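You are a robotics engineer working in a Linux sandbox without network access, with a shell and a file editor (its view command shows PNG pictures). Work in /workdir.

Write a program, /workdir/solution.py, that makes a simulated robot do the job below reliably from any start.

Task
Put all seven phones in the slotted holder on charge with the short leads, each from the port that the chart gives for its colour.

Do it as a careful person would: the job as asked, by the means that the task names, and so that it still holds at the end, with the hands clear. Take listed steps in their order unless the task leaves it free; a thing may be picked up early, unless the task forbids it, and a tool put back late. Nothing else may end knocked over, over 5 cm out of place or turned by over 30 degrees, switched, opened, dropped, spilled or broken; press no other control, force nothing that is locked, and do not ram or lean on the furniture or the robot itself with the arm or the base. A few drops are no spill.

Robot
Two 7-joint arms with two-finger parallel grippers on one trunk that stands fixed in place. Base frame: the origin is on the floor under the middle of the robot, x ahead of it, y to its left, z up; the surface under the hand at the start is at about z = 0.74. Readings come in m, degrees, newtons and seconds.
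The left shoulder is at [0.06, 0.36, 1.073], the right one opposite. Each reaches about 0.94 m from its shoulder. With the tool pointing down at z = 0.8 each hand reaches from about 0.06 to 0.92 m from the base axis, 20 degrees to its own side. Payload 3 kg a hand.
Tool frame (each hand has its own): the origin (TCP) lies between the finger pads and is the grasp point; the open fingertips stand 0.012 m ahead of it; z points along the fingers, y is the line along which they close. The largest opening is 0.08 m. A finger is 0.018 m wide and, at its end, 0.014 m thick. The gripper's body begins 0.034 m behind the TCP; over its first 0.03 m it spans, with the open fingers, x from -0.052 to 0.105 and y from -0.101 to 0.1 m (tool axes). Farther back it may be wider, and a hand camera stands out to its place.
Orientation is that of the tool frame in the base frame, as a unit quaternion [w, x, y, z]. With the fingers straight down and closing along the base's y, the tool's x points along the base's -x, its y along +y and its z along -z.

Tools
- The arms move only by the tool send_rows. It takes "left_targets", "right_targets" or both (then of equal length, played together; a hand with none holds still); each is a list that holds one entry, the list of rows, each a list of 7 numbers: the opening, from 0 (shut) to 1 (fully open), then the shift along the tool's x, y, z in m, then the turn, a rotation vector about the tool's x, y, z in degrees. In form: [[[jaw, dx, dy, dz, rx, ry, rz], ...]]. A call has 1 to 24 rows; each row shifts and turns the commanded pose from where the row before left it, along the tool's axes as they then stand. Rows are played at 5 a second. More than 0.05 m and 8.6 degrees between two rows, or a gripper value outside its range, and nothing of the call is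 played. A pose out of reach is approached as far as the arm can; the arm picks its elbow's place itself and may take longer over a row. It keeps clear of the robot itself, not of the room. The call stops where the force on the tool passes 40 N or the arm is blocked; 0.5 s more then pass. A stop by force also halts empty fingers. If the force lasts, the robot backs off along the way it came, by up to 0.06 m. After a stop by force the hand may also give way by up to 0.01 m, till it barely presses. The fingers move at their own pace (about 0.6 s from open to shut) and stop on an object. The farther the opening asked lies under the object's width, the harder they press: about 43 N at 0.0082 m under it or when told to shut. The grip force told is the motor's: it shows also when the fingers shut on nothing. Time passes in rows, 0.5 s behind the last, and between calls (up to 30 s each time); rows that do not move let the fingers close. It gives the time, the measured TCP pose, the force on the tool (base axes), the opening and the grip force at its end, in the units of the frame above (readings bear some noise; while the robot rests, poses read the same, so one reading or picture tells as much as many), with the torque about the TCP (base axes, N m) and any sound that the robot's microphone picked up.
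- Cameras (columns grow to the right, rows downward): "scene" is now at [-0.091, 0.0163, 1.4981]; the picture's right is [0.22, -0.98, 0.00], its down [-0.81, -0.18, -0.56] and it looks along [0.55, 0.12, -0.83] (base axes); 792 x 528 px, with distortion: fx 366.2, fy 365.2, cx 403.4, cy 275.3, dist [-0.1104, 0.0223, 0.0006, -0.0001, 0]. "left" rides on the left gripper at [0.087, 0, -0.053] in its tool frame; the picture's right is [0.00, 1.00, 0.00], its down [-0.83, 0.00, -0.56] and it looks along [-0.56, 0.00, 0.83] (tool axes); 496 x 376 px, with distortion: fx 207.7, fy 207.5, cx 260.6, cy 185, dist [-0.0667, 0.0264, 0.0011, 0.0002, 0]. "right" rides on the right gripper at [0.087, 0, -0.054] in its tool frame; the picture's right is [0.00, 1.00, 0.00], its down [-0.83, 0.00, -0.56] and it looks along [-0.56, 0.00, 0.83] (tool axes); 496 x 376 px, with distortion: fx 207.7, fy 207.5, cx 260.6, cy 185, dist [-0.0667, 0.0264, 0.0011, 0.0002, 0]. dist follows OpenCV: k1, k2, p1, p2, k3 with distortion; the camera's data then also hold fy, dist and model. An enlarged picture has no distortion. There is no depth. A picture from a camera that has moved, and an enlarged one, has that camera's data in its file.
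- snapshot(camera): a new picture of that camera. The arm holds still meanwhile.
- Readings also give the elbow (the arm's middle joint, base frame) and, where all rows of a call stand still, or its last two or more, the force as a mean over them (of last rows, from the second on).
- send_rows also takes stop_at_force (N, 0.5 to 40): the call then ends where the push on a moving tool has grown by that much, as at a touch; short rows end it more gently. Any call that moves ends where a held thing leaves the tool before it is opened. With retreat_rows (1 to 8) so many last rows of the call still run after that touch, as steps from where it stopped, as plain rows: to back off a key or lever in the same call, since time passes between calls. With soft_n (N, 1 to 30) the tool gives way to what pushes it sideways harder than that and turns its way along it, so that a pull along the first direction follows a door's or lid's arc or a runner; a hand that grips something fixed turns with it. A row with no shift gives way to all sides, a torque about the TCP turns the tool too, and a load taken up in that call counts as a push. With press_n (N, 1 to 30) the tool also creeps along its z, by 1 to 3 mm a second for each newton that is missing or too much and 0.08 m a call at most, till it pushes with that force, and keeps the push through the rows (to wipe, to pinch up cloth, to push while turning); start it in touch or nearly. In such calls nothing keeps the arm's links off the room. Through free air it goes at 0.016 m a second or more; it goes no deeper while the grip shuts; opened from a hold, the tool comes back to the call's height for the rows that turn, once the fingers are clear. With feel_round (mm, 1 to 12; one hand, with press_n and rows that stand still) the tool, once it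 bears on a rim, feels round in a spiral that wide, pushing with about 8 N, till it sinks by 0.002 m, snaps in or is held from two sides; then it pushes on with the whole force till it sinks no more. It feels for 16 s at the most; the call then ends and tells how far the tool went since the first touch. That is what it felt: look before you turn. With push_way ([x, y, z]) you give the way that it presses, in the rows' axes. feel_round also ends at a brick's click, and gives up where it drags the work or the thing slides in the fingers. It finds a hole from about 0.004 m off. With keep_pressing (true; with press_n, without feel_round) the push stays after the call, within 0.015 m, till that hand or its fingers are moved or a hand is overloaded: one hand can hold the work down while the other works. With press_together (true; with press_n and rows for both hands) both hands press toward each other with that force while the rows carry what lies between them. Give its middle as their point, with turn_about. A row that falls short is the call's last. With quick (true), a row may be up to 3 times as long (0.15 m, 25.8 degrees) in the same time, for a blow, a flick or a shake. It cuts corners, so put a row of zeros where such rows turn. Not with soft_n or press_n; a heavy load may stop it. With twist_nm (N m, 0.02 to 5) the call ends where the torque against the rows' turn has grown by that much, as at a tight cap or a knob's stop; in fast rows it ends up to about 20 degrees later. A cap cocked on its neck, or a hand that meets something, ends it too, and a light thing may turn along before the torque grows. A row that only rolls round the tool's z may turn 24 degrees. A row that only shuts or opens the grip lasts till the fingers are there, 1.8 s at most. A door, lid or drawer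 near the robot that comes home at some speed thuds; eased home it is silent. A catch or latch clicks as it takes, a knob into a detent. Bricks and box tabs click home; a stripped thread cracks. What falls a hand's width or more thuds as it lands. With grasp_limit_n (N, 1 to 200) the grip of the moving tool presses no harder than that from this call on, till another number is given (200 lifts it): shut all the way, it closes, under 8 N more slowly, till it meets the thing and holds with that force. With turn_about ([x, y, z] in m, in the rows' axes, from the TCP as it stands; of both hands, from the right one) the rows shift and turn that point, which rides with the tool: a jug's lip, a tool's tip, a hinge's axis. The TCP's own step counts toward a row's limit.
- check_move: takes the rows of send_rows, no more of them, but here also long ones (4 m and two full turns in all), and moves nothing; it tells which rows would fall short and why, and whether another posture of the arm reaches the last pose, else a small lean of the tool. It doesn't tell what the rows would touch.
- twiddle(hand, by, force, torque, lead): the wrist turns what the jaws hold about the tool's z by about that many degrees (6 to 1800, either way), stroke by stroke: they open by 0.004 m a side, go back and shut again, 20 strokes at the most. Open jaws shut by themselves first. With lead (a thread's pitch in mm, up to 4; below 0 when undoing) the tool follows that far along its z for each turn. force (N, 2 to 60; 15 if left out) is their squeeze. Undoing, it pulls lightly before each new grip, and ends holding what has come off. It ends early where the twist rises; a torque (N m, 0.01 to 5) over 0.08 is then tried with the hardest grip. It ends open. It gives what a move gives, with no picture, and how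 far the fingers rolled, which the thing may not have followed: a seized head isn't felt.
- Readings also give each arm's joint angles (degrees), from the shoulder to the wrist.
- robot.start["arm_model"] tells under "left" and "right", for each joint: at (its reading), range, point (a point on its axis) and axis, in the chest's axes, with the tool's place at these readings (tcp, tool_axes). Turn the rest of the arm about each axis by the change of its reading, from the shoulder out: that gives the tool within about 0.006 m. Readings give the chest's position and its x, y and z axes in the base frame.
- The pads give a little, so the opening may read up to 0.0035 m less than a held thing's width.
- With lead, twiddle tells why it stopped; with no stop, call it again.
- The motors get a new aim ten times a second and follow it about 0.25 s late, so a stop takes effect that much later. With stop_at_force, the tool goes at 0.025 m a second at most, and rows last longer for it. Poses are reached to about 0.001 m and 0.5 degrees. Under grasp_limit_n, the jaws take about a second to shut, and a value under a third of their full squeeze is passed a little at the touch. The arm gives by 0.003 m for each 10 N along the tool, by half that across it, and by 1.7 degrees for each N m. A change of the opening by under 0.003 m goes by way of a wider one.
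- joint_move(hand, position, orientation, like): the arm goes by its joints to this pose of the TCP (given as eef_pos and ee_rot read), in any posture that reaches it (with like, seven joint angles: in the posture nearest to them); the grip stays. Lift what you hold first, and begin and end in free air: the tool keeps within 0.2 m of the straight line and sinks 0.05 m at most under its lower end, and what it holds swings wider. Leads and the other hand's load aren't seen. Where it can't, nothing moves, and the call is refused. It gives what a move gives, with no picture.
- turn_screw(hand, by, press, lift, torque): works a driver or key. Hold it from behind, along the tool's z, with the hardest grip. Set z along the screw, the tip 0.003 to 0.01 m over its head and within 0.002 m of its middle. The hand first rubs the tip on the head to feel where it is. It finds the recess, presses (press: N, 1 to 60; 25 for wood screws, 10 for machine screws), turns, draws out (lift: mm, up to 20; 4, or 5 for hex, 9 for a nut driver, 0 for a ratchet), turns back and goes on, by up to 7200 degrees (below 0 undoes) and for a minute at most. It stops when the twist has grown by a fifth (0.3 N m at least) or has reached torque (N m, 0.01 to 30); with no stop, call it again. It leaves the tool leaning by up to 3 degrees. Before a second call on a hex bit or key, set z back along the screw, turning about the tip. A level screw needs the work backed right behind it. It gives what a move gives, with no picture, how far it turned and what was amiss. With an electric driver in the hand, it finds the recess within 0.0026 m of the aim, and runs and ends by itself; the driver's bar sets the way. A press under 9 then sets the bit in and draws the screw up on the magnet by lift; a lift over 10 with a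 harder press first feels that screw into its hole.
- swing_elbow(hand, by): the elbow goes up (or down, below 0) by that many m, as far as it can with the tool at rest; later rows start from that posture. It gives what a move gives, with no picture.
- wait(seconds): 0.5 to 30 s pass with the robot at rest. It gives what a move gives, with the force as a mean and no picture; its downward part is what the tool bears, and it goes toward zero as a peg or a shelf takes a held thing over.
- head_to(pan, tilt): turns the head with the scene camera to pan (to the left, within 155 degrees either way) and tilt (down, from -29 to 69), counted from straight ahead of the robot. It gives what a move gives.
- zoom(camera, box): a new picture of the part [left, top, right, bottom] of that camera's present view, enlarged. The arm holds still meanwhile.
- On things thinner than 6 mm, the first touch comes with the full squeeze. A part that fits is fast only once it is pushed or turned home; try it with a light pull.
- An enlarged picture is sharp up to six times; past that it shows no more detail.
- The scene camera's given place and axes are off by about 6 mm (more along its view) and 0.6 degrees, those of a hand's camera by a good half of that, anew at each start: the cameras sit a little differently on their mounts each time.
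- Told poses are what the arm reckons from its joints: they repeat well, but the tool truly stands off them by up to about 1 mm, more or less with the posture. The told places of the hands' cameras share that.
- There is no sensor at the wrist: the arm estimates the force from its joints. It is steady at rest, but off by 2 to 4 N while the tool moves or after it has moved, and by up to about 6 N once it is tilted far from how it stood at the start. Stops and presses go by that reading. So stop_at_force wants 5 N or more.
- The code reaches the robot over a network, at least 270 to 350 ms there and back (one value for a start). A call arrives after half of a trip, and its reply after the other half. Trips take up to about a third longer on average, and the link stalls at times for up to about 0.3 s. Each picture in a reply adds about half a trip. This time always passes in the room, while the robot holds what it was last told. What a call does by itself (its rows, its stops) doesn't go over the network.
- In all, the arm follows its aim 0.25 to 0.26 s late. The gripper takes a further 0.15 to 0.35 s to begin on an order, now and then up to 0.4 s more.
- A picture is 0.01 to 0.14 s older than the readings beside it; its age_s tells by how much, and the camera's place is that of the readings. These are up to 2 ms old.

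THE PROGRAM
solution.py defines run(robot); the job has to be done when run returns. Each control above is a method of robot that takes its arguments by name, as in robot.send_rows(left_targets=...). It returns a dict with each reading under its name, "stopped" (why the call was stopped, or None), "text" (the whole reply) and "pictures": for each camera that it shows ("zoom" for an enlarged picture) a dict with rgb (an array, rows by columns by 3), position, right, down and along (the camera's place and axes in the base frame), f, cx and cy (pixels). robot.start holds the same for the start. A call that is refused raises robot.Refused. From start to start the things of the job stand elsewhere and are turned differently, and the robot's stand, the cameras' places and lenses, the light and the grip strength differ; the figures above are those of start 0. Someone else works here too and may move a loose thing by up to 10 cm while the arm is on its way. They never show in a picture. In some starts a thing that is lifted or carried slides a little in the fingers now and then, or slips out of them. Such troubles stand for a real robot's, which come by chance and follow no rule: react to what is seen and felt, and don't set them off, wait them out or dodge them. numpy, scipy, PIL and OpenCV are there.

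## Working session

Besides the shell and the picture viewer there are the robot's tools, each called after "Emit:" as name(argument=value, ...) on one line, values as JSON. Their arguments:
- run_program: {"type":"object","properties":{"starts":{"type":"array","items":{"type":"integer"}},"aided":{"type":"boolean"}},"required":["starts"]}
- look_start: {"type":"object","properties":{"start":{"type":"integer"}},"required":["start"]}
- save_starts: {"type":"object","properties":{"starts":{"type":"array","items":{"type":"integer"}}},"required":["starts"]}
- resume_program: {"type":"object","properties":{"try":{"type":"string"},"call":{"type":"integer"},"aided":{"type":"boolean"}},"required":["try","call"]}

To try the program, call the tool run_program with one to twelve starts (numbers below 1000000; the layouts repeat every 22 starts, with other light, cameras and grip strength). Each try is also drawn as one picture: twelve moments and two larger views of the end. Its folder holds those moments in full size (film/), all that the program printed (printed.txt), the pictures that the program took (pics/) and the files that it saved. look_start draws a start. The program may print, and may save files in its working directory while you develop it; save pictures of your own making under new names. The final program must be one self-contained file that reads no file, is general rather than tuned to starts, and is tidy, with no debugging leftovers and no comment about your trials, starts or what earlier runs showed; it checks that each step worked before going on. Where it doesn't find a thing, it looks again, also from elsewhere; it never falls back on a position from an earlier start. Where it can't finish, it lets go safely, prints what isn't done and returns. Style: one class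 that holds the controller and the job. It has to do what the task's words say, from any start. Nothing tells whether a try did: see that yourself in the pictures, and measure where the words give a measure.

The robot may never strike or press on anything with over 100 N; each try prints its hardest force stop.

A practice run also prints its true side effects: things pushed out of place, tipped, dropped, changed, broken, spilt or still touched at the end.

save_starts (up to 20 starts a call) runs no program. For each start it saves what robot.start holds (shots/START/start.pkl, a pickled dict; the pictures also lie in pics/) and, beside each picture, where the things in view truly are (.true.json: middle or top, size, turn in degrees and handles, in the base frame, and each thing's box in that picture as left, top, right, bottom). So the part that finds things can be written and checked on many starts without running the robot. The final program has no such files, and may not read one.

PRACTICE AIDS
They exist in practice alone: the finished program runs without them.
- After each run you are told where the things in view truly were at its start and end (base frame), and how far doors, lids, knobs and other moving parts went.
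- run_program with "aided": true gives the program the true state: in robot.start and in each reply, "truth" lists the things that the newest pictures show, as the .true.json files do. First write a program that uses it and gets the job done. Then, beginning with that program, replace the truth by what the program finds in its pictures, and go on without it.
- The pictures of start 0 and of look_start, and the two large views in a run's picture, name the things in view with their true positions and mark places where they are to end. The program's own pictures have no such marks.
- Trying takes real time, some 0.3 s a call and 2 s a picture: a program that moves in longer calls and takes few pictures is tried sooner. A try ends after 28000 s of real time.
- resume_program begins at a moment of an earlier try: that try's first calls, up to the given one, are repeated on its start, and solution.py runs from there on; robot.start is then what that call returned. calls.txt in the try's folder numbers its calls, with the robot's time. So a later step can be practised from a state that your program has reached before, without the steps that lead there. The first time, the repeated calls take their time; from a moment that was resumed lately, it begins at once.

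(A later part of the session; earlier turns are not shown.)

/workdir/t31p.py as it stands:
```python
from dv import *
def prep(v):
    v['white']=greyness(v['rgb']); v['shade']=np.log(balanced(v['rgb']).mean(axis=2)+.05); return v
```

```bash
cd /workdir && cat src/e_leads.py
```

```text
    # Picking a lead from the mat

    def mat(self):
        return self.station @ pose(Z * MAT_LEVEL)

    def plug_look(self, camera, points, margin, hanging=False):
        """A picture with the maps that plugs are found in; hanging plugs turn their shaded sides to the camera."""
        view = self.look(camera, points, margin)
        view["white"] = (greyness if hanging else whiteness)(view["rgb"])
        if hanging:
            view["shade"] = np.log(balanced(view["rgb"]).mean(axis=2) + 0.05)
        if camera != "scene":
            middles, halves = hand_boxes(self.width(camera))
            view["covers"] = [carry(self.tool(camera), middle + box_corners(*half[:2], -half[2], half[2]))
                              for middle, half in zip(middles[5:], halves[5:] + 0.001)]
        return view

    def survey(self):
        """All plugs that rest on the table, as seen from the head, each with its view."""
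        for hand in HANDS:
            self.rest(hand)
        plugs = []
        for side in (1, -1):
            xs, ys = np.arange(-0.29, 0.02, 0.001), span(0.17, 0.001) + side * 0.14
            view = self.plug_look("scene", grid(self.mat(), [-0.27, -0.01], ys[[15, -15]]).reshape(-1, 3), 0)
            plugs += [(*plug, view) for plug in find_plugs(view, self.mat(), xs, ys, PLUGS)]
        keep("survey", [self.wide_look()] + list({id(p[3]): p[3] for p in plugs}.values()), [p[:3] for p in distinct(plugs)])  # DBG
        return [found for found in distinct(plugs, 0) if found[0] > 0.55]

    def clearance(self, tool, opening):
        """How far the hand at this pose keeps from the charger, the holder and the phones."""
        boxes = np.array([((-0.033, 0.021), (-0.141, 0.141), (-0.07, 0.0)),
                          ((-0.017, 0.007), (-0.162, 0.162), (-0.07, MAT_LEVEL + 0.006)),
                          ((0.02, 0.115), (-0.145, 0.145), (-0.07, -0.005)),
                          ((0.031, 0.103), (-0.124, 0.124), (-0.07, SOCKET_ROW[2]))])
        points = carry(inverse(self.station) @ tool, hand_points(round(opening, 3)))
        return box_distance(points, boxes.mean(axis=2), np.diff(boxes, axis=2)[..., 0] / 2)

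    @staticmethod
    def section(plug, kind):
        """The width and the height of a resting plug."""
        return abs(axes_of(plug[:3, 2], Z)[:, :2].T @ plug[:3, :2]) @ [PLUGS[kind]["width"], PLUGS[kind]["thick"]]

    def crowding(self, view, plug, kind):
        """How much other leads take up of the fingertips' places beside a plug, 0 to 1."""
        level = pose([*middle_of(plug, kind)[:2], self.mat()[2, 3] + PLAN_HEIGHT], axes_of(Z, plug[:3, 2]))
        beside = self.section(plug, kind)[0] / 2 + np.arange(0.001, 0.0175, 0.0005)
        spots = project(view, grid(level, np.r_[-beside, beside], span(0.01, 0.001)))
        _, outline = hull_of(view, carry(plug, np.vstack(plug_parts(kind)[::2])))
        own = ((spots[..., None, :] - outline) * outward(outline)[0]).sum(axis=3).max(axis=2) < 2
        return min(1.0, 8 * np.mean((sample(view["white"], spots, 0) > 0.4) & ~own))

    def pick_pose(self, plug, kind):
        """A grip from above, the camera on the side of the plug's tip."""
        middle = middle_of(plug, kind)
        low = max(middle[2] - self.section(plug, kind)[1] / 2, self.mat()[2, 3] + 0.001)
        return pose([*middle[:2], low + FINGER_TIP], axes_of(-Z, np.cross(plug[:3, 2], Z)))

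    def pick_path(self, hand, plug, kind):
        """From a look straight down on a plug to the grip and up again."""
        axes = axes_of(Z, plug[:3, 2]) @ turn(X, -12) @ axes_of(-Z, -Y)
        grasp = self.pick_pose(plug, kind)
        return [self.viewpoint(hand, middle_of(plug, kind), axes, 0.17), grasp, shifted(grasp, Z * 0.12)]

    def hardship(self, found):
        """How hard a sighted plug is to pick up, whichever hand does it."""
        share, kind, plug, view = found
        failures = sum(gap(plug, other)[0] < 0.01 for other in self.tried)
        x = carry(inverse(self.station), plug[:3, 3])[0]
        return 0.8 * self.crowding(view, plug, kind) + 5 * max(0, 0.85 - share) + 0.5 * failures + 2 * x

    def choose_pick(self, port):
        """The hand, the plug and the path with which the next lead is best begun."""
        shares = {(hand, kind): self.share_cost(port, hand, kind) for hand in HANDS for kind in PLUGS}
        options = [(self.hardship(found) + shares[hand, found[1]], hand, *found[1:3])
                   for found in self.survey() for hand in HANDS]
        best = (np.inf,)
        for cost, hand, kind, plug in sorted(options, key=lambda option: option[0]):
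            path = self.pick_path(hand, plug, kind)
            if cost + 0.4 < best[0] and self.clearance(path[1], 0.026) > 0.005:
                for hold in self.hold_poses(hand, inverse(path[1]) @ plug):
                    strain = self.posture_for(hand, path + [hold])[0]
                    if strain < 1 and cost + max(strain, 0.4) < best[0]:
                        best = (cost + max(strain, 0.4), hand, kind, plug, path + [hold])
        if len(best) == 1:
            raise RuntimeError("no free lead was found")
        log("choose %.2f" % best[0], {k[0][0] + k[1][0]: round(v, 2) for k, v in shares.items()})  # DBG
        return best[1:]

    def pick(self, hand, kind, plug, path):
        """Picks up the plug that was seen at this pose."""
        self.tried.append(plug)
        log("pick", hand, kind, self.local(plug))  # DBG
        self.jump(hand, *path)
        if not 0.045 < self.opening[hand] < 0.055:
            self.grip(hand, 0.05)
        middle = middle_of(plug, kind)
        top = self.plug_look(hand, middle, 0.035)
        plane = pose([*middle[:2], self.mat()[2, 3]], self.station[:3, :3])
        near = [found for found in find_plugs(top, plane, span(0.04, 0.001), span(0.04, 0.001), [kind])
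                if np.linalg.norm((middle_of(found[2], kind) - middle)[:2]) < 0.012
                and found[2][:3, 2] @ plug[:3, 2] > 0.7]
        if not near:
            keep("lost", [top], plug, kind)  # DBG
            raise RuntimeError(f"the {kind} plug is not where it was seen")
        plug = near[0][2]
        self.go(hand, shifted(self.pick_pose(plug, kind), Z * 0.035))
        plug, share = self.fit_resting([top, self.plug_look(hand, middle_of(plug, kind), 0.025)], plug, kind)
        log("  fit %.2f top %.2f" % (share, near[0][0]), self.local(plug), "crowd %.2f" % self.crowding(top, plug, kind))  # DBG
        keep("pick", [top], plug, kind)  # DBG
        grasp, opening = self.pick_pose(plug, kind), self.section(plug, kind)[0] + 0.007
        if share < 0.45 or self.clearance(grasp, opening) < 0.002:
            raise RuntimeError(f"the {kind} plug cannot be taken where it lies")
        self.opening[hand] = opening
        self.go(hand, shifted(grasp, Z * 0.025), shifted(grasp, Z * 0.01), step=0.01)
        self.travel({hand: [grasp]}, step=0.004, stop_at_force=7)
        self.grip(hand, 0)
        log("  gripped", self.width(hand), (self.tool(hand) - grasp)[:3, 3] * 1000, self.state["stopped"])  # DBG
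        across = Y if self.width(hand) > PLUGS[kind]["thick"] + 0.002 else Z
        plug = pose(carry(inverse(self.tool(hand)), plug[:3, 3]), axes_of(X, np.cross(X, across)))
        self.held[hand] = {"kind": kind, "plug": plug, "ready": False}
        self.go(hand, shifted(self.aim[hand], Z * 0.12), step=0.03)
        self.check_grips()

    @staticmethod
    def fit_resting(views, plug, kind):
        """The best fit to a plug's outlines, from guesses at several rolls and heights."""
        fits = []
        for roll, lift in itertools.product((0, 45, 90, 135), (0, 0.005, 0.011)):
            sight = unit(views[0]["pose"][:3, 3] - plug[:3, 3])
            guess = shifted(plug, sight * lift) @ pose(axes=turn(Z, roll))
            fits.append(fit_plug(views, guess, kind, (0.005, 0.005, 0.005, 15, 15, 30)))
        return max(fits, key=lambda fit: fit[1])

    def holding(self, hand):
        """Whether the opening of the fingers fits the plug that they should hold."""
        size = PLUGS[self.held[hand]["kind"]]
        most = size["thick"] + 0.0005 if self.held[hand]["ready"] else np.hypot(size["width"], size["thick"])
        return size["thick"] - 0.0016 < self.width(hand) < most

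    def check_grips(self):
        for hand, load in self.held.items():
            if not self.holding(hand):
                raise RuntimeError(f"the {load['kind']} plug is not in the fingers ({self.width(hand)} m)")

    # Taking a plug that hangs

    def spot(self, taker):
        """The point in front of the charger where a plug is hung for this hand."""
        return carry(self.mat(), [-0.135, -0.7 * self.station[1, 3] - 0.03 * SIDE[taker], 0.065])

    def stance(self, hand, point, heading, lean, back=0.0, up=0.0):
        """A tool pose that stands off a point. Heading 0 faces the phones, 90 faces the other hand."""
        facing = self.station[:3, :3] @ turn(Z, -SIDE[hand] * heading)
        return pose(point + facing @ [-back, 0, up], facing @ turn(Y, -lean) @ DOWN)

    def hold_poses(self, hand, plug):
        """Upright tool poses that hang the far end of a lead at the spot, its flats to the phones and away.

        The held plug is given in the tool's frame.
        """
        plug = pose(axes=DOWN) @ plug
        out, rise = unit(-plug[:3, 2] * [1, 1, 0]), -plug[2, 2]
        bend = turn(np.cross(Z, out), 90 + np.degrees(np.arcsin(rise)))
        width = bend @ plug[:3, 0]
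        end = plug[:3, 3] + out * (0.068 - 0.013 * rise) - Z * (0.336 - 0.05 * rise)
        yaw = 90 - np.degrees(np.arctan2(width[1], width[0]))
        spins = [self.station[:3, :3] @ turn(Z, yaw + half) for half in (0, 180)]
        return [pose(self.spot(OTHER[hand]) - spin @ end, spin @ DOWN) for spin in spins if (spin @ out)[1] * SIDE[hand] < 0.5]

    def hang(self, hand):
        """Lifts the held lead until its far end hangs at the spot."""
        holds = self.hold_poses(hand, self.held[hand]["plug"])
        hold = min(holds, key=lambda hold: self.strain(hand, self.joints(hand), [hold]))
        self.bring(hand, hold)
        self.check_grips()

    def taking_path(self, hand, point):
        """Poses that lead up to a hanging plug: from the side, two looks at it, and the grip."""
        return [self.stance(hand, point, 90, 25, 0.17, 0.13), self.stance(hand, point, 60, 24, 0.08, 0.12),
                self.stance(hand, point, 105, 35, 0.06, 0.11), self.stance(hand, point, 90, LEAN, 0.008, 0.015)]

    def measure_hanging(self, hand, kind):
        """The pose of the plug that hangs near the spot, its -x side to the hand, and how well it was seen."""
        spot = self.spot(hand)
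        self.go(hand, self.taking_path(hand, spot)[1])
        views = [self.plug_look(camera, spot, 0.065, True) for camera in ("scene", hand)]
        plug, share = find_hanging(views, spot, kind, 0.05)
        middle = middle_of(plug, kind)
        log("  hang", hand, kind, "%.2f" % share, (middle - spot) * 1000)  # DBG
        keep("hang", views, plug, kind, spot)  # DBG
        if share < 0.35:
            return plug, 0.0
        views = [self.plug_look(hand, middle, 0.03, True)]
        truth(self, middle)  # DBG
        self.go(hand, self.taking_path(hand, middle)[2])
        views.append(self.plug_look(hand, middle, 0.03, True))
        plug, share = find_hanging(views, middle, kind, 0.008)
        if plug[1, 0] * SIDE[hand] > 0:
            plug = plug @ pose(axes=turn(Z, 180))
        log("  close %.2f" % share, (middle_of(plug, kind) - middle) * 1000, "tilt", np.degrees(plug[:2, 2]).round(), "twist %.0f" % np.degrees(np.arcsin(plug[0, 0])))  # DBG
        keep("close", views, plug, kind, middle)  # DBG
        truth(self, middle_of(plug, kind))  # DBG
        return plug, share

    def take_hanging(self, hand):
        """Takes the plug that hangs from the other hand by its flats, ready to be plugged in."""
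        holder = OTHER[hand]
        kind = OTHER_END[self.held[holder]["kind"]]
        spot = self.spot(hand)
        path = self.taking_path(hand, spot) + [self.side_by_side(hand)]
        self.opening[hand] = 0.036
        if self.strain(hand, self.joints(hand), path) > 0.6 or gap(self.aim[hand], path[0])[0] > 0.1:
            self.jump(hand, *path)
        for attempt in range(6):
            plug, share = self.measure_hanging(hand, kind)
            self.check_grips()
            grasp, middle = plug @ rear_grip(), middle_of(plug, kind)
            twist = np.degrees(np.arcsin(plug[:3, 0] @ self.station[:3, 0])) * SIDE[hand]
            room = carry(inverse(self.mat()) @ grasp, hand_points(0.036))[:, 2].min()
            if share > 0.4 and (abs(twist) > 22 or np.linalg.norm((middle - spot)[:2]) > 0.035 or room < 0.01):
                place = np.r_[spot[:2], middle[2] + max(0.0, 0.02 - room)]
                self.go(holder, pose(place, turn(Z, -twist)) @ pose(-middle) @ self.aim[holder], step=0.015, swing=5)
            elif share > 0.6 - 0.03 * attempt:
                break
            self.state = self.robot.wait(seconds=3)
        else:
            self.rest(hand)
            self.lay_down(holder)
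            raise RuntimeError(f"the hanging {kind} plug was not found")
        self.go(hand, shifted(grasp, -plug[:3, 0] * 0.035 + Z * 0.01))
        self.go(hand, grasp, step=0.012)
        self.grip(hand, 0)
        log("  taken", self.width(hand))  # DBG
        keep("taken", [self.look(hand, middle, 0.025), self.wide_look()])  # DBG
        truth(self, middle)  # DBG
        self.held[hand] = {"kind": kind, "plug": inverse(rear_grip()), "ready": True}
        self.check_grips()

    def side_by_side(self, hand):
        return self.stance(hand, self.spot(hand), 90, 20, 0.13, 0.15)

    def turn_over(self, hand):
        """Turns the lead upside down between the hands; this hand lets its end hang."""
        holder = OTHER[hand]
        low = self.stance(hand, self.spot(hand), 90, LEAN, 0.01, 0.035)
        hold, = self.hold_poses(holder, self.held[holder]["plug"])
        self.go_both({hand: [self.side_by_side(hand), low], holder: [self.side_by_side(holder), hold]}, step=0.035)
        if not self.holding(holder):
            raise RuntimeError(f"the {self.held[holder]['kind']} plug slipped out")
        self.let_go(hand, 0.036)
        self.go(hand, shifted(low @ pose(-Z * 0.04), Y * 0.04 * SIDE[hand]), self.taking_path(hand, self.spot(hand))[0])

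    def let_go(self, hand, opening):
        self.held.pop(hand, None)
        self.grip(hand, opening)

    def lay_down(self, hand):
        """Lays the held lead out on the mat."""
        self.hang(hand)
        across = self.station[:3, 1] * SIDE[hand]
        low = pose(carry(self.mat(), [-0.14, 0.17 * SIDE[hand], 0.04]), self.aim[hand][:3, :3])
        self.go(hand, shifted(self.aim[hand], -0.08 * across), low, step=0.03)
        self.let_go(hand, 0.036)
        self.go(hand, shifted(low, Z * 0.12))

    # Plugging in

    def slot(self, port, kind):
        return self.ports()[port] if kind == "wide" else self.targets[port]

    def way_in(self, hand, port, kind):
        """Tool poses that bring a plug from the front into its slot; the hand leans over on the way."""
        seated = pose(self.slot(port, kind), self.station[:3, :3] @ axes_of(-Z, -Y)) @ rear_grip()
        shifts = {"wide": ([-0.06, 0, 0.06], [-0.02, 0, 0.026], [0, 0, 0.018]),
                  "slim": ([-0.09, 0, 0.07], [-0.02, 0, 0.035], [0, 0, 0.016])}[kind]
        far, near, above = (shifted(seated, self.station[:3, :3] @ shift) for shift in shifts)
        return [self.stance(hand, far[:3, 3], 0, 5, 0.03, 0.04), far, near, above, seated]

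    def escort(self, hand, port):
        """Where a hand holds the wide plug while the other one plugs in the slim one."""
        return self.stance(hand, self.targets[port] + self.station[:3, :3] @ [-0.11, 0, 0.1], 90, 20, 0.19)

    def slot_strain(self, hand, port, kind):
        return self.posture_for(hand, self.way_in(hand, port, kind)[1:])[0]

    def share_cost(self, port, hand, kind):
        """How awkward it is if this hand has this plug of a lead; crossed ends would twist it."""
        strains = self.slot_strain(hand, port, kind), self.slot_strain(OTHER[hand], port, OTHER_END[kind])
        crossed = (self.slot(port, kind) - self.slot(port, OTHER_END[kind]))[1] * SIDE[hand] < 0
        return 2 * max(*strains, 0.7) + 0.25 * crossed

    def back_out(self, hand):
        """Takes a hand from the slots back the way it came, and on to its side."""
        if hand in self.trail:
            for stage in self.trail.pop(hand):
                self.glide(hand, *stage)
            self.go(hand, shifted(self.aim[hand], [-0.02, 0.05 * SIDE[hand], 0.05]))

    def push_home(self, hand, port):
        """Pushes the held plug into its slot until it snaps in, and lets go of it."""
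        kind = self.held[hand]["kind"]
        front, far, near, above, seated = self.way_in(hand, port, kind)
        self.bring(hand, front)
        self.trail[hand] = self.bring(hand, far, seated)
        self.go(hand, near, above, step=0.03)
        for _ in range(2):
            self.check_grips()
            keep("hover", [self.look(hand, self.slot(port, kind) + Z * 0.012, 0.025), self.wide_look()], self.slot(port, kind))  # DBG
            truth(self, middle_of(self.tool(hand) @ self.held[hand]["plug"], kind))  # DBG
            self.go(hand, shifted(seated, Z * (PLUGS[kind]["shell"][2] + 0.004)), step=0.01)
            self.travel({hand: [shifted(seated, Z * -0.004)]}, step=0.002, stop_at_force=8)
            log("  touch", hand, kind, (self.tool(hand) - seated)[:3, 3] * 1000, "snap" in self.state["text"])  # DBG
            if "snap" not in self.state["text"]:
                down = (self.tool(hand)[:3, :3].T @ -Z).tolist()
                self.send({hand: [self.row(hand, pose(), pose())] * 3}, press_n=15, feel_round=4, push_way=down)
                self.aim[hand] = self.tool(hand)
                log("  felt", (self.tool(hand) - seated)[:3, 3] * 1000, "snap" in self.state["text"], (self.state["stopped"] or "")[30:110])  # DBG
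            if "snap" in self.state["text"]:
                self.seated.add((port, kind))
                self.let_go(hand, 0.016)
                self.go(hand, self.aim[hand] @ pose(-Z * 0.04), shifted(far, Z * 0.01))
                self.back_out(hand)
                self.rest(hand)
                return
            self.go(hand, above, step=0.01)
        self.held[hand]["ready"] = False
        self.go(hand, near, far)
        raise RuntimeError(f"the {kind} plug did not go in")

    def plug_slim(self, port):
        """Plugs the slim end in while the other hand keeps the wide one near."""
        first, second = sorted(HANDS, key=lambda hand: self.held[hand]["kind"])
        front = self.stance(first, self.way_in(first, port, "slim")[0][:3, 3], 45, 15)
        self.go_both({first: [self.side_by_side(first), front],
                      second: [self.side_by_side(second), self.escort(second, port)]}, step=0.035)
        self.push_home(first, port)

    def take_out(self, port, kind):
        """Pulls a plug out of its slot, so that its lead can be begun anew."""
        hand = min(set(HANDS) - set(self.held), key=lambda hand: self.slot_strain(hand, port, kind))
        front, far, near, above, seated = self.way_in(hand, port, kind)
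        if self.held:
            self.bring(OTHER[hand], self.escort(OTHER[hand], port), self.side_by_side(OTHER[hand]))
        self.opening[hand] = 0.02
        self.jump(hand, shifted(front, [-0.05, 0.05 * SIDE[hand], 0.06]), front)
        self.go(hand, front)
        self.trail[hand] = self.bring(hand, far, seated)
        self.go(hand, seated @ pose(-Z * 0.04))
        self.travel({hand: [seated]}, step=0.004, stop_at_force=12)
        self.grip(hand, 0)
        self.held[hand] = {"kind": kind, "plug": inverse(rear_grip()), "ready": True}
        self.check_grips()
        self.go(hand, above, step=0.005)
        self.check_grips()
        self.seated.remove((port, kind))
        self.go(hand, near, far, step=0.02)
        self.back_out(hand)

    def slot_open(self, slot):
        """Whether the head sees the dark hole of a slot, with no plug in it."""
        view = self.look("scene", slot, 0.03)
        grey = view["rgb"].mean(axis=2, dtype=np.float32)
        hole = sample(grey, project(view, grid(pose(slot, self.station[:3, :3]), span(0.003, 0.0005), span(0.001, 0.0005))))
        return np.percentile(hole, 30) < 0.3 * np.percentile(grey, 90)

    def local(self, plug):  # DBG
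        p = inverse(self.station) @ plug  # DBG
        return "[%.0f %.0f %.1f] head %.0f pitch %.0f roll %.0f" % (*(p[:2, 3] * 1000), (p[2, 3] - MAT_LEVEL) * 1000, np.degrees(np.arctan2(p[1, 2], p[0, 2])), np.degrees(np.arcsin(p[2, 2])), (np.degrees(np.arctan2(p[2, 0], p[2, 1])) + 90) % 180 - 90)  # DBG

    def wide_look(self):  # DBG
        return self.look("scene", [self.at(x, y, z) for x, z in ((-0.27, -0.06), (0.07, 0.2)) for y in (-0.25, 0.25)])  # DBG

    # The job

    def advance(self, port):
        """Does the next step that a port needs, going by what is plugged in and what the hands hold."""
        seated = [kind for kind in PLUGS if (port, kind) in self.seated]
        ready = [hand for hand, load in self.held.items() if load["ready"]]
        log("step", port + 1, seated, {h[0]: (l["kind"], l["ready"]) for h, l in self.held.items()})  # DBG
        if seated and ready:
            self.push_home(ready[0], port)
        elif seated:
            self.take_out(port, seated[0])
        elif len(ready) == 2:
            self.plug_slim(port)
        elif len(self.held) == 2:
            hand = min(HANDS, key=lambda hand: hand in ready)
            self.turn_over(hand)
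            self.take_hanging(hand)
        elif self.held:
            holder, = self.held
            self.hang(holder)
            self.take_hanging(OTHER[holder])
        else:
            self.pick(*self.choose_pick(port))

    def recover(self):
        """After a failed step: forgets what slipped out and draws the hands back."""
        self.aim = {hand: self.tool(hand) for hand in HANDS}
        for hand in sorted(HANDS, key=lambda hand: self.aim[hand][2, 3]):
            if hand not in self.held or not self.holding(hand):
                self.let_go(hand, max(self.opening[hand], self.width(hand) + 0.012))
            if self.aim[hand][2, 3] < self.station[2, 3] + 0.15:
                back = self.aim[hand] @ pose(-Z * 0.04)
                self.travel({hand: [back, shifted(back, [-0.02, 0, 0.05])]})
            self.back_out(hand)
        for hand in set(HANDS) - set(self.held):
            self.rest(hand)

    def connect(self, port):
        """Links a port with its phone; tells whether that worked."""
        troubles = 0
        while not all((port, kind) in self.seated for kind in PLUGS):
            try:
                if troubles % 1:
                    troubles += 0.5
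                    self.recover()
                self.advance(port)
            except RuntimeError as trouble:
                log("TROUBLE", trouble)  # DBG
                keep("trouble", [self.wide_look()] + [self.look(h, self.tool(h)[:3, 3], 0.05) for h in HANDS])  # DBG
                troubles += 0.5
                if troubles > 3:
                    return False
        return True

    def run(self):
        for hand in HANDS:
            self.rest(hand)
        self.find_station()
        phones = self.phone_colours(self.calibrate())
        self.targets = [self.sockets[phones.index(colour)] for colour in self.read_chart()]
        log(self.station[:3, 3] * 1000, "yaw %.2f" % np.degrees(self.station[1, 0]))  # DBG
        for port in range(COUNT - 1, -1, -1):
            if port < LAST: break  # DBG
            if not self.connect(port):
                print(f"Not done: port {port + 1}")
                break
        keep("end", [self.wide_look()])  # DBG
```

```bash
cd /workdir && cat src/d_station.py src/z_run.py; cat ed.py; cat hv.py; ls; ls runs 2>/dev/null | tail -20
```

```text
    # The station

    def at(self, x, y, z):
        return carry(self.station, [x, y, z])

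    def ports(self):
        return carry(self.station, np.outer((COUNT // 2 - np.arange(COUNT)) * PITCH, Y))

    def find_station(self):
        """Finds the row of ports with the row of sockets behind it, from the head."""
        for head, middle in ((None, 0.0), ((0, 50), 0.0), ((25, 50), 0.3), ((-25, 50), -0.3)):
            if head:
                self.turn_head(*head)
            plane = pose([0.65, middle, TABLE_HEIGHT - MAT_LEVEL])
            view = self.look("scene", grid(plane, [-0.2, 0.28], [-0.33, 0.33]).reshape(-1, 3))
            score, self.station = self.search_rows(view, plane)
            if score > 0.5:
                self.sockets = self.ports() + self.station[:3, :3] @ SOCKET_ROW
                return
        raise RuntimeError("the charger was not found")

    @staticmethod
    def search_rows(view, plane, step=0.001):
        """The best row of seven evenly spaced slots: its score and its frame."""
        grey = np.log(view["rgb"].mean(axis=2, dtype=np.float32) + 10)
        xs, ys = span(0.28, step), span(0.36, step)
        ports, sockets = (
            slot_match(sample(grey, project(view, grid(shifted(plane, Z * height), xs, ys))), half, step, 0.003)
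            for height, half in ((0, PORT_HALF), (SOCKET_ROW[2], SOCKET_HALF)))
        peaks = np.argwhere((ports == cv2.dilate(ports, np.ones((7, 7)))) & (ports > 0.5))
        ports, sockets = cv2.dilate(ports, np.ones((3, 3))), cv2.dilate(sockets, np.ones((9, 9)))
        length = (COUNT - 1) * PITCH / step
        best = (0.0, None)
        for right in peaks:
            offsets = peaks - right
            for offset in offsets[(abs(np.hypot(*offsets.T) / length - 1) < 0.06) & (offsets[:, 1] > 0.9 * length)]:
                cells = right + np.outer(np.linspace(0, 1, COUNT), offset)
                axes = axes_of(Z, np.r_[offset, 0])
                in_front = sample(ports, cells[None, :, ::-1], 0)
                behind = sample(sockets, (cells + axes[:2, 0] * SOCKET_ROW[0] / step)[None, :, ::-1], 0)
                score = 0.35 * (in_front.mean() + in_front.min()) + 0.3 * behind.mean()
                if score > best[0]:
                    best = (score, plane @ pose([*(cells.mean(axis=0) * step + [xs[0], ys[0]]), 0], axes))
        return best

    def slot_scores(self, view, slot, half, reach, step):
        """Match of one slot round its expected place."""
        rgb = view["rgb"].astype(np.float32)
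        grey = rgb.mean(axis=2) if half == PORT_HALF else rgb.min(axis=2) + 0.3 * rgb.max(axis=2)
        cells = span(reach + 0.008, step)
        patch = sample(grey, project(view, grid(pose(slot, self.station[:3, :3]), cells, cells)))
        edge = int(round(0.008 / step))
        return slot_match(patch, half, step, 0.001)[edge:-edge, edge:-edge]

    def sight_row(self, view, slots, half, reach, step=0.00025):
        """Pixel positions of a row's slots, by number; the row as a whole is found first."""
        scores = [self.slot_scores(view, slot, half, reach, step) for slot in slots]
        common = peak(cv2.GaussianBlur(sum(cv2.dilate(score, np.ones((9, 9))) for score in scores), (0, 0), 3))
        rows, columns = np.indices(scores[0].shape)
        far = np.hypot(rows - common[0], columns - common[1]) * step > 0.003
        sightings = {}
        for number, (slot, score) in enumerate(zip(slots, scores)):
            score = np.where(far, np.minimum(score, 0.3), score)
            shift = (peak(score) - len(score) // 2) * step
            pixel = project(view, slot + self.station[:3, :2] @ shift)
            if score.max() > 0.6 and in_picture(view, pixel, 10):
                sightings[number] = pixel
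        return sightings

    def calibrate(self):
        """Measures the slots and the cameras' true mounts together, from several views and a touch."""
        views, heights = [self.look("scene", np.vstack([self.ports(), self.sockets]), 0.03)], []
        for hand in HANDS:
            stands = []
            for side, back, yaw in ((0, 42, 0), (-25, 25, -45), (20, 36, 30)):
                axes = (self.station[:3, :3] @ turn(X, side * SIDE[hand]) @ turn(Y, -back)
                        @ turn(Z, yaw * SIDE[hand]) @ axes_of(-Z, X))
                stands.append(self.viewpoint(hand, self.at(*SOCKET_ROW / 2), axes, 0.23))
            self.opening[hand] = FULL_OPENING
            self.jump(hand, *stands)
            for stand in stands:
                self.go(hand, stand)
                if len(views) == 1:
                    self.refind_station(hand)
                views.append(self.look(hand, np.vstack([self.ports(), self.sockets]), 0.025))
            if self.adjust(views, 0.012, heights) > 1.0:
                raise RuntimeError("the ports and sockets could not be measured")
            heights.append(self.feel_height(hand))
            self.rest(hand)
        if self.adjust(views, 0.006, heights) > 1.0:
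            raise RuntimeError("the ports and sockets could not be measured")
        return [self.corrected(view) for view in views]

    def refind_station(self, hand):
        """Finds the rows anew from close by, and moves the head camera's reckoning along."""
        score, station = self.search_rows(self.look(hand, np.vstack([self.ports(), self.sockets]), 0.05), self.station)
        if score < 0.5:
            raise RuntimeError("the charger is not where the head saw it")
        self.correction["scene"][:3] += self.mounted("scene")[:3, :3].T @ (station - self.station)[:3, 3]
        self.station = station
        self.sockets = self.ports() + station[:3, :3] @ SOCKET_ROW

    def feel_height(self, hand):
        """The height of the charger's top, felt with the edge of the fingertips in front of the ports."""
        edge = pose([FINGER_HALF, 0, FINGER_TIP])
        touch = self.station @ pose([-0.016, PITCH / 2 * SIDE[hand], 0], turn(Y, -25) @ DOWN) @ inverse(edge)
        self.opening[hand] = 0.004
        self.go(hand, shifted(touch, self.station[:3, :3] @ [-0.04, 0, 0.1]), shifted(touch, Z * 0.014))
        self.travel({hand: [shifted(touch, Z * -0.014)]}, step=0.0015, stop_at_force=6)
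        felt = self.state["stopped"]
        height = (self.tool(hand) @ edge)[2, 3]
        self.go(hand, shifted(touch, Z * 0.03), shifted(touch, self.station[:3, :3] @ [-0.08, 0, 0.16]))
        if not felt or abs(height - self.station[2, 3]) > 0.012:
            raise RuntimeError("the charger's top was not felt where it was seen")
        return height

    def adjust(self, views, reach, heights):
        """Fits the station and the mounts to the slots seen; gives the usual error in pixels."""
        sightings = []
        for index, view in enumerate(map(self.corrected, views)):
            for first, slots, half in ((0, self.ports(), PORT_HALF), (COUNT, self.sockets, SOCKET_HALF)):
                found = self.sight_row(view, slots, half, reach)
                sightings += [(index, first + number, pixel) for number, pixel in found.items()]
        if len(sightings) < 4 * len(views):
            return np.inf
        shots, numbers, pixels = (np.array(column) for column in zip(*sightings))
        cameras, station = list(self.correction), self.station
        ports = carry(inverse(station), self.ports())
        play = np.array([[0.006, 0.006, 0.015, 0.01, 0.01, 0.01] if camera == "scene"
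                         else np.repeat([0.0035, 0.006], 3) for camera in cameras])

        def unpack(values):
            place, sockets, corrections, wobbles = np.split(values, np.cumsum([4, 3 * COUNT, play.size]))
            return (station @ nudge([*place[:3], 0, 0, place[3]]), sockets.reshape(-1, 3),
                    corrections.reshape(-1, 6), wobbles.reshape(-1, 6))

        def residuals(values):
            place, offsets, corrections, wobbles = unpack(values)
            points = carry(place, np.vstack([ports, ports + SOCKET_ROW + offsets]))
            seen = np.array([project(self.corrected(view, corrections[cameras.index(view["camera"])] + wobble), points)
                             for view, wobble in zip(views, wobbles)])
            parts = ((seen[shots, numbers] - pixels) / 0.4, offsets / 0.001, (place[2, 3] - np.array(heights)) / 0.0005,
                     corrections / play, wobbles / np.repeat([0.0006, 0.002], 3))
            return np.concatenate([part.ravel() for part in parts])

        guess = np.r_[np.zeros(4 + 3 * COUNT), *self.correction.values(), np.zeros(6 * len(views))]
        fit = least_squares(residuals, guess, loss="soft_l1", f_scale=2, x_scale=0.001)
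        self.station, offsets, corrections, _ = unpack(fit.x)
        self.sockets = carry(self.station, ports + SOCKET_ROW + offsets)
        self.correction = dict(zip(cameras, corrections))
        return 0.4 * np.median(abs(fit.fun[:2 * len(sightings)]))

    def phone_colours(self, views):
        """The phones' colours from left to right, read on their top ends beside the sockets."""
        along = np.r_[np.linspace(-0.022, -0.009, 6), np.linspace(0.009, 0.022, 6)]
        colours = []
        for socket in self.sockets:
            points = grid(pose(socket, self.station[:3, :3]), along, span(0.002, 0.001))
            samples = [sample(view["rgb"], project(view, points)) for view in views]
            colours.append(np.median(np.reshape(samples, (-1, 3)), axis=0))
        names, worst = name_colours(colours)
        if worst > 0.7:
            raise RuntimeError("the phones' colours could not be told")
        return names

    def read_chart(self):
        """The colours of the chart's cards, from port 1 to port 7."""
        for width in (0.3, 0.45):
            view = self.look("scene", [self.at(x, y, z) for x in (0.1, 0.3) for y in (-width, width)
                                       for z in (-0.02, 0.24)])
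            worst, names = self.read_cards(view)
            if worst < 0.6:
                return names
        raise RuntimeError("the chart could not be read")

    def read_cards(self, view):
        rgb = cv2.GaussianBlur(view["rgb"], (0, 0), 1).astype(np.float32)
        shown = np.ones(rgb.shape[:2], np.uint8)
        for socket in self.sockets:
            outline = carry(pose(socket, self.station[:3, :3]), box_corners(0.038, 0.009, -0.14, 0.002))
            cv2.fillConvexPoly(shown, cv2.convexHull(project(view, outline).astype(np.int32)), 0)
        scale = view["f"] / np.linalg.norm(self.at(0.2, 0, 0.1) - view["pose"][:3, 3])
        vivid = (rgb.max(axis=2) > 1.9 * rgb.min(axis=2) + 5).astype(np.uint8) & shown
        vivid = cv2.morphologyEx(vivid, cv2.MORPH_OPEN, disc(0.009 * scale))
        _, _, stats, centres = cv2.connectedComponentsWithStats(vivid)
        areas = stats[:, cv2.CC_STAT_AREA] / scale ** 2
        centres = centres[(areas > 0.0008) & (areas < 0.008)]
        cells = np.stack(np.meshgrid(span(0.3, 0.05), span(0.3, 0.05)), axis=-1).reshape(-1, 2)
        best = (np.inf, None)
        for left, right in itertools.combinations(sorted(centres, key=lambda centre: centre[0]), 2):
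            for first, last in itertools.combinations(range(COUNT), 2):
                pitch = (right - left) / (last - first)
                if last - first < 3 or not 0.03 < pitch[0] / scale < 0.09 or abs(pitch[1]) > 0.6 * pitch[0]:
                    continue
                pixels = (left + np.outer(np.arange(COUNT) - first, pitch))[:, None] + cells * pitch[0]
                weights = sample(shown.astype(np.float32), pixels, 0)[..., None]
                if weights.mean(axis=1).min() > 0.3:
                    names, worst = name_colours((sample(rgb, pixels) * weights).sum(axis=1) / weights.sum(axis=1))
                    best = min(best, (worst, names), key=lambda found: found[0])
        return best



def run(robot):
    Charging(robot).run()
def sub(f,a,b):
    f='/workdir/'+f; s=open(f).read(); assert s.count(a)==1,(f,a,s.count(a)); open(f,'w').write(s.replace(a,b))
def cut(f,a,b,new=''):
    f='/workdir/'+f; s=open(f).read(); assert s.count(a)==1,(f,a,s.count(a)); i=s.index(a); j=s.index(b,i) if b else len(s); open(f,'w').write(s[:i]+new+s[j:])
A,B,C,D,E=['src/%s.py'%n for n in ('a_head','b_plug','c_robot','d_station','e_leads')]
import sys
from dv import *
ims=[]
for a in sys.argv[2:]:
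    f,_,sel=a.partition(':')
    for f in sorted(glob.glob('runs/'+f+'.pkl')):
        d=load(f); r=d['rest']; P=[(0,r[1],r[0])] if len(r)>1 and isinstance(r[1],str) and 'n' not in sel else []
        for i,v in enumerate(d['views']):
            if sel.strip('n') and str(i) not in sel: continue
            im=draw(v,P); cv2.putText(im,f[5:-4].replace('start',''),(4,14),0,.5,(255,255,0),1,cv2.LINE_AA); ims.append(im)
c=int(sys.argv[1]); show(ims,c,1560//c if c>1 else None)
__pycache__
at.py
ba0.pkl
base.py
base2.py
cal.pkl
dev.py
dev_data.py
dv.py
e1.py
ed.py
exp1.py
geo.py
hv.py
kin.py
kv.py
lg.py
main.py
mk.sh
mont.py
pics
pk.py
runs
shots
solution.py
src
src_old1
src_old2
start0
sv.py
t1.py
t10.py
t11.py
t12.py
t13.py
t14.py
t15.py
t16.py
t17.py
t18.py
t19.py
t2.py
t20.py
t21.py
t22.py
t23.py
t24.py
t25.py
t26.py
t27.py
t28.py
t28k.py
t29.py
t3.py
t30.py
t31.py
t31p.py
t32.py
t33.py
t34.py
t35.py
t36.py
t37.py
t38.py
t39.py
t4.py
t5.py
t6.py
t7.py
t8.py
t9.py
tile.py
viz
012_start13
012_start2
012_start3
012_start5
013_start0
013_start1
013_start10
013_start12
013_start13
013_start2
013_start3
013_start5
014_start3
015_start0
015_start3
015_start5
016_start0
016_start13
016_start2
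016_start5
```

```bash
cd /workdir && cat t37.py; cat t38.py; cat t28k.py; cat dv.py
```

```text
from t31p import *
import sys,time,re
for run in sys.argv[1:]:
  L=open('runs/%s/log.txt'%run).read().split('\n'); T=[L[i+1] for i,l in enumerate(L) if ' close ' in l]; O=[l for l in L if ' close ' in l]
  for f,t,o in list(zip(sorted(glob.glob('runs/%s/k*close.pkl'%run)),T,O))[:9]:
    d=load(f); plug,kind,mid=d['rest']; V=[prep(v) for v in d['views'][:2]]; t0=time.time()
    p,s=fit_hanging(V,mid,kind,edge_scores,.007,.001,itertools.product(range(0,180,18),(-11,0,11),(-11,0,11))); tt=time.time()-t0; fit_plug(V,p,kind,(.006,)*3+(10,10,25),.0012)
    m=re.search(r'truth \[(.*)\] yaw (\S+) tilt (\S+)',t); tr=middle_of(plug,kind)+np.array(m[1].split(),float)/1000+Z*.001*(kind=='wide')
    print(f[9:-10],kind,'%.2f'%s,np.round(fit_plug.last[0],2),'err',((tr-middle_of(p,kind))*1000).round(1),'yaw %.0f/%.0f'%(np.degrees(np.arctan2(p[1,0],p[0,0]))%180-90,(float(m[2])+90)%180-90),'tilt %.0f/%s'%(np.degrees(np.arccos(-p[2,2])),m[3]),'%.1fs'%tt)
from t31p import *
import sys
ims=[]
for f in sys.argv[1:]:
    d=load('runs/'+f+'.pkl'); plug,kind,mid=d['rest']; V=[prep(v) for v in d['views'][:2]]
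    p,s=find_hanging(V,mid,kind,0.01)
    for v in V:
        u=project(v,mid).astype(int); sl=np.s_[max(u[1]-110,0):u[1]+110,u[0]-65:u[0]+65]
        big=lambda a:cv2.resize(a[sl],None,fx=2,fy=2,interpolation=cv2.INTER_CUBIC)
        ims+=[big(v['rgb']),big(v['white']*255),big(draw(v,[(s,kind,p)]))]
show(ims,6)
# dry run of the choreography with a kinematic stand-in
from dv import *
import main,time,sys
LOG=[]
main.log=lambda *a:LOG.append(' '.join(map(str,a))); main.keep=lambda *a:0
class K(Charging):
    def joints(s,h): return s.J[h]
    def tool(s,h): return s.aim[h]
    def move_joints(s,h,g,j): s.J[h]=j; s.aim[h]=g
    def travel(s,paths,**o):
        for h,p in paths.items():
            st=s.strain(h,s.J[h],list(p)); 
            if st>.7: LOG.append('%s:%s%.2f'%(s.tag,h[0],st))
            here=s.aim[h]
            for g in p:
                n=steps_between(here,g,.04,8)
                for k in range(n): s.J[h]=s.solve(h,between(here,g,(k+1)/n),s.J[h],8)[0]
                here=g
            s.aim[h]=here
        return True
    def stages(s,h,g,j,p):
        o=Charging.stages(s,h,g,j,p)
        if p>.05 and (not o or len(o)>3): LOG.append('jump:%s%s'%(s.tag,o and len(o)))
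        return o
    def grip(s,h,o): pass
    def holding(s,h): return True
    def wide_look(s): return 0
K.aim={}
def make(xy):
    c=K.__new__(K); b=Charging(R); c.__dict__.update(b.__dict__); c.J={h:b.joints(h) for h in HANDS}
    c.station=pose([*xy,0.802]); c.sockets=c.ports()+SOCKET_ROW; c.targets=c.sockets[[1,3,0,5,2,6,4]]; return c
def take(c,h,kind):
    c.tag='take'; path=c.taking_path(h,c.spot(h))+[c.side_by_side(h)]
    if c.strain(h,c.J[h],path)>.6 or gap(c.aim[h],path[0])[0]>.1: c.jump(h,*path)
    c.go(h,*path[1:4]); c.held[h]={'kind':kind,'plug':inverse(rear_grip()),'ready':True}
def ph(c,h,port):
    c.tag='in'+c.held[h]['kind'][0]; front,far,near,above,seated=c.way_in(h,port,c.held[h]['kind']); c.bring(h,front); c.bring(h,far,seated); c.go(h,near,above,seated,seated@pose(-Z*.04),shifted(far,Z*.02),shifted(front,[0,.15*SIDE[h],.09])); del c.held[h]
    c.rest(h)
K.push_home=ph
import json,glob,cv2,numpy as np,pickle
from main import *
np.set_printoptions(precision=4,suppress=True,linewidth=200)
class R: start=pickle.load(open('/workdir/shots/0/start.pkl','rb'))
def loadview(png,camera='scene'):
    j=json.load(open(png[:-4]+'.json')); P=camera_pose(j)
    return dict(camera=camera,told=P,pose=P,rgb=cv2.imread(png)[:,:,::-1].copy(),f=j['f'],centre=np.array([j['cx'],j['cy']]))
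from tile import tile
def show(ims,cols=3,w=None,out='viz/a.png'):
    o=[]
    for i in ims:
        if isinstance(i,dict): i=i['rgb']
        if i.dtype!=np.uint8: i=np.clip(i,0,255).astype(np.uint8)
        o.append(np.ascontiguousarray(i[:,:,::-1] if i.ndim==3 else np.dstack([i]*3)))
    tile(o,out,cols,w)
def draw(view,plugs,mag=1):
    im=cv2.resize(view['rgb'],None,fx=mag,fy=mag,interpolation=cv2.INTER_CUBIC)
    for share,kind,plug in plugs:
        col=(255,0,0) if kind=='wide' else (0,200,0)
        for part in plug_parts(kind)[:3]:
            px=hull_of(view,carry(plug,part))[1]
            cv2.polylines(im,[np.round(((px+.5)*mag-.5)*16).astype(np.int32)],True,col,1,cv2.LINE_AA,4)
        u=project(view,carry(plug,[0,0,.012]))*mag
        roll=np.degrees(np.arctan2(plug[2,0],plug[2,1]))%180
        cv2.putText(im,'%.2f r%d'%(share,roll),(int(u[0]),int(u[1])),0,.45,(255,255,0),1,cv2.LINE_AA)
    return im
def load(f):
    d=pickle.load(open(f,'rb'))
    for v in d['views']:
        if v['rgb'].ndim<3: v['rgb']=cv2.imdecode(v['rgb'],1)[:,:,::-1].copy()
    return d
def ctl(d):
    c=Charging(R); c.station=d['station']; c.sockets=d['sockets']; c.state=d['state']; c.correction=d['corr']; c.mount=d['mount']; return c
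```

```bash
cd /workdir && cat runs/016_start13/log.txt; ls runs/016_start13 runs/016_start13/film; cat t31p.py
```

```text
   53 #28 [717.8  64.7 802.5] yaw 0.10
   53 #28 step 7 [] {}
   53 #31 choose 1.58 {'lw': 1.65, 'ls': 1.4, 'rw': 1.4, 'rs': 1.65}
   53 #31 pick right slim [-233 -196 3.9] head -92 pitch 2 roll 0
   69 #36   fit 0.95 top 0.97 [-233 -197 3.8] head -90 pitch 0 roll -3 crowd 0.00
   74 #39   gripped 0.0109 [-0.3  0.5  0.1] None
   76 #40 step 7 [] {'r': ('slim', False)}
   84 #45   hang left wide 0.65 [ 2.3 -5.9 -1. ]
   84 #46     truth [-0.3  1.7 -0.9] yaw 3.0 tilt 1
   90 #48   close 0.84 [-0.7  1.6  0.8] tilt [-1. -2.] twist 3
   90 #48     truth [ 0.5  0.1 -1.7] yaw 3.0 tilt 1
   96 #51   taken 0.007
   96 #53     truth [-0.5  2.1 -1.7] yaw 4.0 tilt 1
   96 #53 step 7 [] {'r': ('slim', False), 'l': ('wide', True)}
  107 #59   hang right slim 0.84 [-10.5   2.3   6.4]
  107 #60     truth [ 0.7  0.5 -0.3] yaw -21.0 tilt 10
  111 #62   close 0.51 [ 0.4  1.4 -3.1] tilt [-6.  6.] twist 47
  111 #62     truth [ 1.3 -2.9  2.8] yaw -21.0 tilt 10
  121 #67   hang right slim 0.83 [-9.6 -0.1  6.3]
  121 #68     truth [ 0.8  1.  -0.2] yaw -21.0 tilt 10
  126 #70   close 0.50 [ 1.4  2.2 -0.6] tilt [-10.   0.] twist 25
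  126 #70     truth [ 0.4 -2.2 -0.6] yaw 32.0 tilt 11
  128 #71 TROUBLE a move ended early: out of reach
  137 #77 step 7 [] {'l': ('wide', True)}
  145 #82   hang right slim 0.39 [-0.6 -0.2  3.2]
  145 #83     truth [-0.2  0.   1.9] yaw -21.0 tilt 8
  150 #85   close 0.86 [-0.7 -0.5  2.2] tilt [-6.  7.] twist 22
  150 #85     truth [ 0.5  0.5 -0.2] yaw -21.0 tilt 8
  156 #88   taken 0.0056
  156 #90     truth [ 0.5  0.5 -1.2] yaw -21.0 tilt 8
  156 #90 step 7 [] {'l': ('wide', True), 'r': ('slim', True)}
  163 #92   bring right 0.32 stages 2
  169 #97     truth [ 0.5 -0.5 -0.9] yaw -90.0 tilt 1
  174 #99   touch right slim [0.2 0.8 0.1] True
  186 #105 step 7 ['slim'] {'l': ('wide', True)}
  189 #106   bring left 0.64 stages 2
  194 #111     truth [-2.2  0.6 -2.6] yaw 90.0 tilt 2
  198 #113   touch left wide [ 0.1 -0.2  9.6] False
  205 #114   felt [2.7 0.9 0.9] True it sank and bears again, or is held from two sides; the commanded pose is now th
  216 #120 step 6 [] {}
  216 #123 choose 1.40 {'lw': 1.4, 'ls': 1.65, 'rw': 1.65, 'rs': 1.4}
  216 #123 pick left wide [-199 204 3.5] head 88 pitch -1 roll 1
  230 #128   fit 0.95 top 0.97 [-199 204 3.5] head 90 pitch 1 roll 4 crowd 0.00
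  235 #131   gripped 0.015 [-0.1 -0.3  0.3] None
  237 #132 step 6 [] {'l': ('wide', False)}
  247 #137   hang right slim 0.47 [39.2 43.8 14.9]
  247 #138     truth [-82.  -63.   -8.8] yaw -178.0 tilt 8
  252 #140   close 0.28 [-1.7 -3.6 -0.5] tilt [3. 3.] twist -1
  252 #140     truth [-50.3 -43.4 -12.2] yaw 179.0 tilt 2
  259 #144   hang right slim 0.85 [-9.5 -2.1  1.7]
  259 #145     truth [ 0.7 -0.  -0.7] yaw 178.0 tilt 1
  264 #147   close 0.43 [ 0.6  1.8 -0.9] tilt [-4. -2.] twist -32
  264 #147     truth [ 1.  -0.9  0.3] yaw 178.0 tilt 1
  276 #152   hang right slim 0.83 [ 0.1 -1.8  2.6]
  276 #153     truth [ 1.1  0.6 -0.5] yaw 146.0 tilt 1
  281 #155   close 0.85 [ 1.4  2.2 -1.9] tilt [1. 0.] twist 39
  281 #155     truth [ 0.7 -1.6  0.5] yaw 146.0 tilt 1
  290 #160   hang right slim 0.88 [ 2.2 -1.9  2. ]
  290 #161     truth [ 1.   0.7 -0.9] yaw -176.0 tilt 1
  295 #163   close 0.89 [ 0.6  1.2 -0.2] tilt [1. 0.] twist -3
  295 #163     truth [ 0.4  0.5 -0.6] yaw -175.0 tilt 1
  300 #166   taken 0.0056
  300 #168     truth [-0.6  0.5 -0.6] yaw -176.0 tilt 1
  300 #168 step 6 [] {'l': ('wide', False), 'r': ('slim', True)}
  317 #177   hang left wide 0.82 [ 6.9 -3.8 -0.2]
  317 #178     truth [ 0.2  0.6 -1.7] yaw 155.0 tilt 8
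  322 #180   close 0.78 [-0.3  0.8  0.7] tilt [ 6. -6.] twist -27
  322 #180     truth [ 0.6 -0.3 -2.4] yaw 155.0 tilt 8
  331 #185   hang left wide 0.64 [ 4.3 -3.4 -2. ]
  331 #186     truth [ 0.8  0.2 -0.9] yaw -178.0 tilt 9
  336 #188   close 0.39 [-2.8  2.5  1.6] tilt [ 5. -4.] twist -11
  336 #188     truth [ 0.6 -1.2 -2.5] yaw -178.0 tilt 9
  343 #192   hang left wide 0.67 [ 1.2 -2.9 -1.6]
  343 #193     truth [ 0.9  0.7 -1.3] yaw -178.0 tilt 9
  347 #195   close 0.62 [ 0.1 -0.  -0.2] tilt [ 8. -4.] twist 2
  347 #195     truth [ 0.8  0.7 -1.1] yaw -178.0 tilt 9
  353 #198   taken 0.007
  353 #200     truth [-0.2  0.7 -2.1] yaw -178.0 tilt 7
  353 #200 step 6 [] {'r': ('slim', True), 'l': ('wide', True)}
  364 #206     truth [ 0.9  0.1 -0.7] yaw 91.0 tilt 1
  369 #208   touch right slim [-0.1  0.3  5.3] False
  372 #209   felt [-0.9  2.  -0.2] True  it sank and bears again, or is held from two sides; the commanded pose is now t
  383 #215 step 6 ['slim'] {'l': ('wide', True)}
  386 #216   bring left 0.70 stages 3
  394 #222     truth [-0.6 -0.6 -1. ] yaw -91.0 tilt 2
  399 #224   touch left wide [1.3 0.5 2.2] False
  401 #225   felt [ 1.3  0.5 -0.1] True it sank and bears again, or is held from two sides; the commanded pose is now th
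runs/016_start13:
calls.txt
film
film.png
k001_survey.pkl
k002_pick.pkl
k003_hang.pkl
k004_close.pkl
k005_taken.pkl
k006_hang.pkl
k007_close.pkl
k008_hang.pkl
k009_close.pkl
k010_trouble.pkl
k011_hang.pkl
k012_close.pkl
k013_taken.pkl
k014_hover.pkl
k015_hover.pkl
k016_survey.pkl
k017_pick.pkl
k018_hang.pkl
k019_close.pkl
k020_hang.pkl
k021_close.pkl
k022_hang.pkl
k023_close.pkl
k024_hang.pkl
k025_close.pkl
k026_taken.pkl
k027_hang.pkl
k028_close.pkl
k029_hang.pkl
k030_close.pkl
k031_hang.pkl
k032_close.pkl
k033_taken.pkl
k034_hover.pkl
k035_hover.pkl
k036_end.pkl
log.txt
moves.txt
pics
printed.txt
solution.py

runs/016_start13/film:
00_0s.png
01_26s.png
02_48s.png
03_73s.png
04_95s.png
05_121s.png
06_145s.png
07_186s.png
08_233s.png
09_288s.png
10_340s.png
11_415s.png
from dv import *
def prep(v):
    v['white']=greyness(v['rgb']); v['shade']=np.log(balanced(v['rgb']).mean(axis=2)+.05); return v
```

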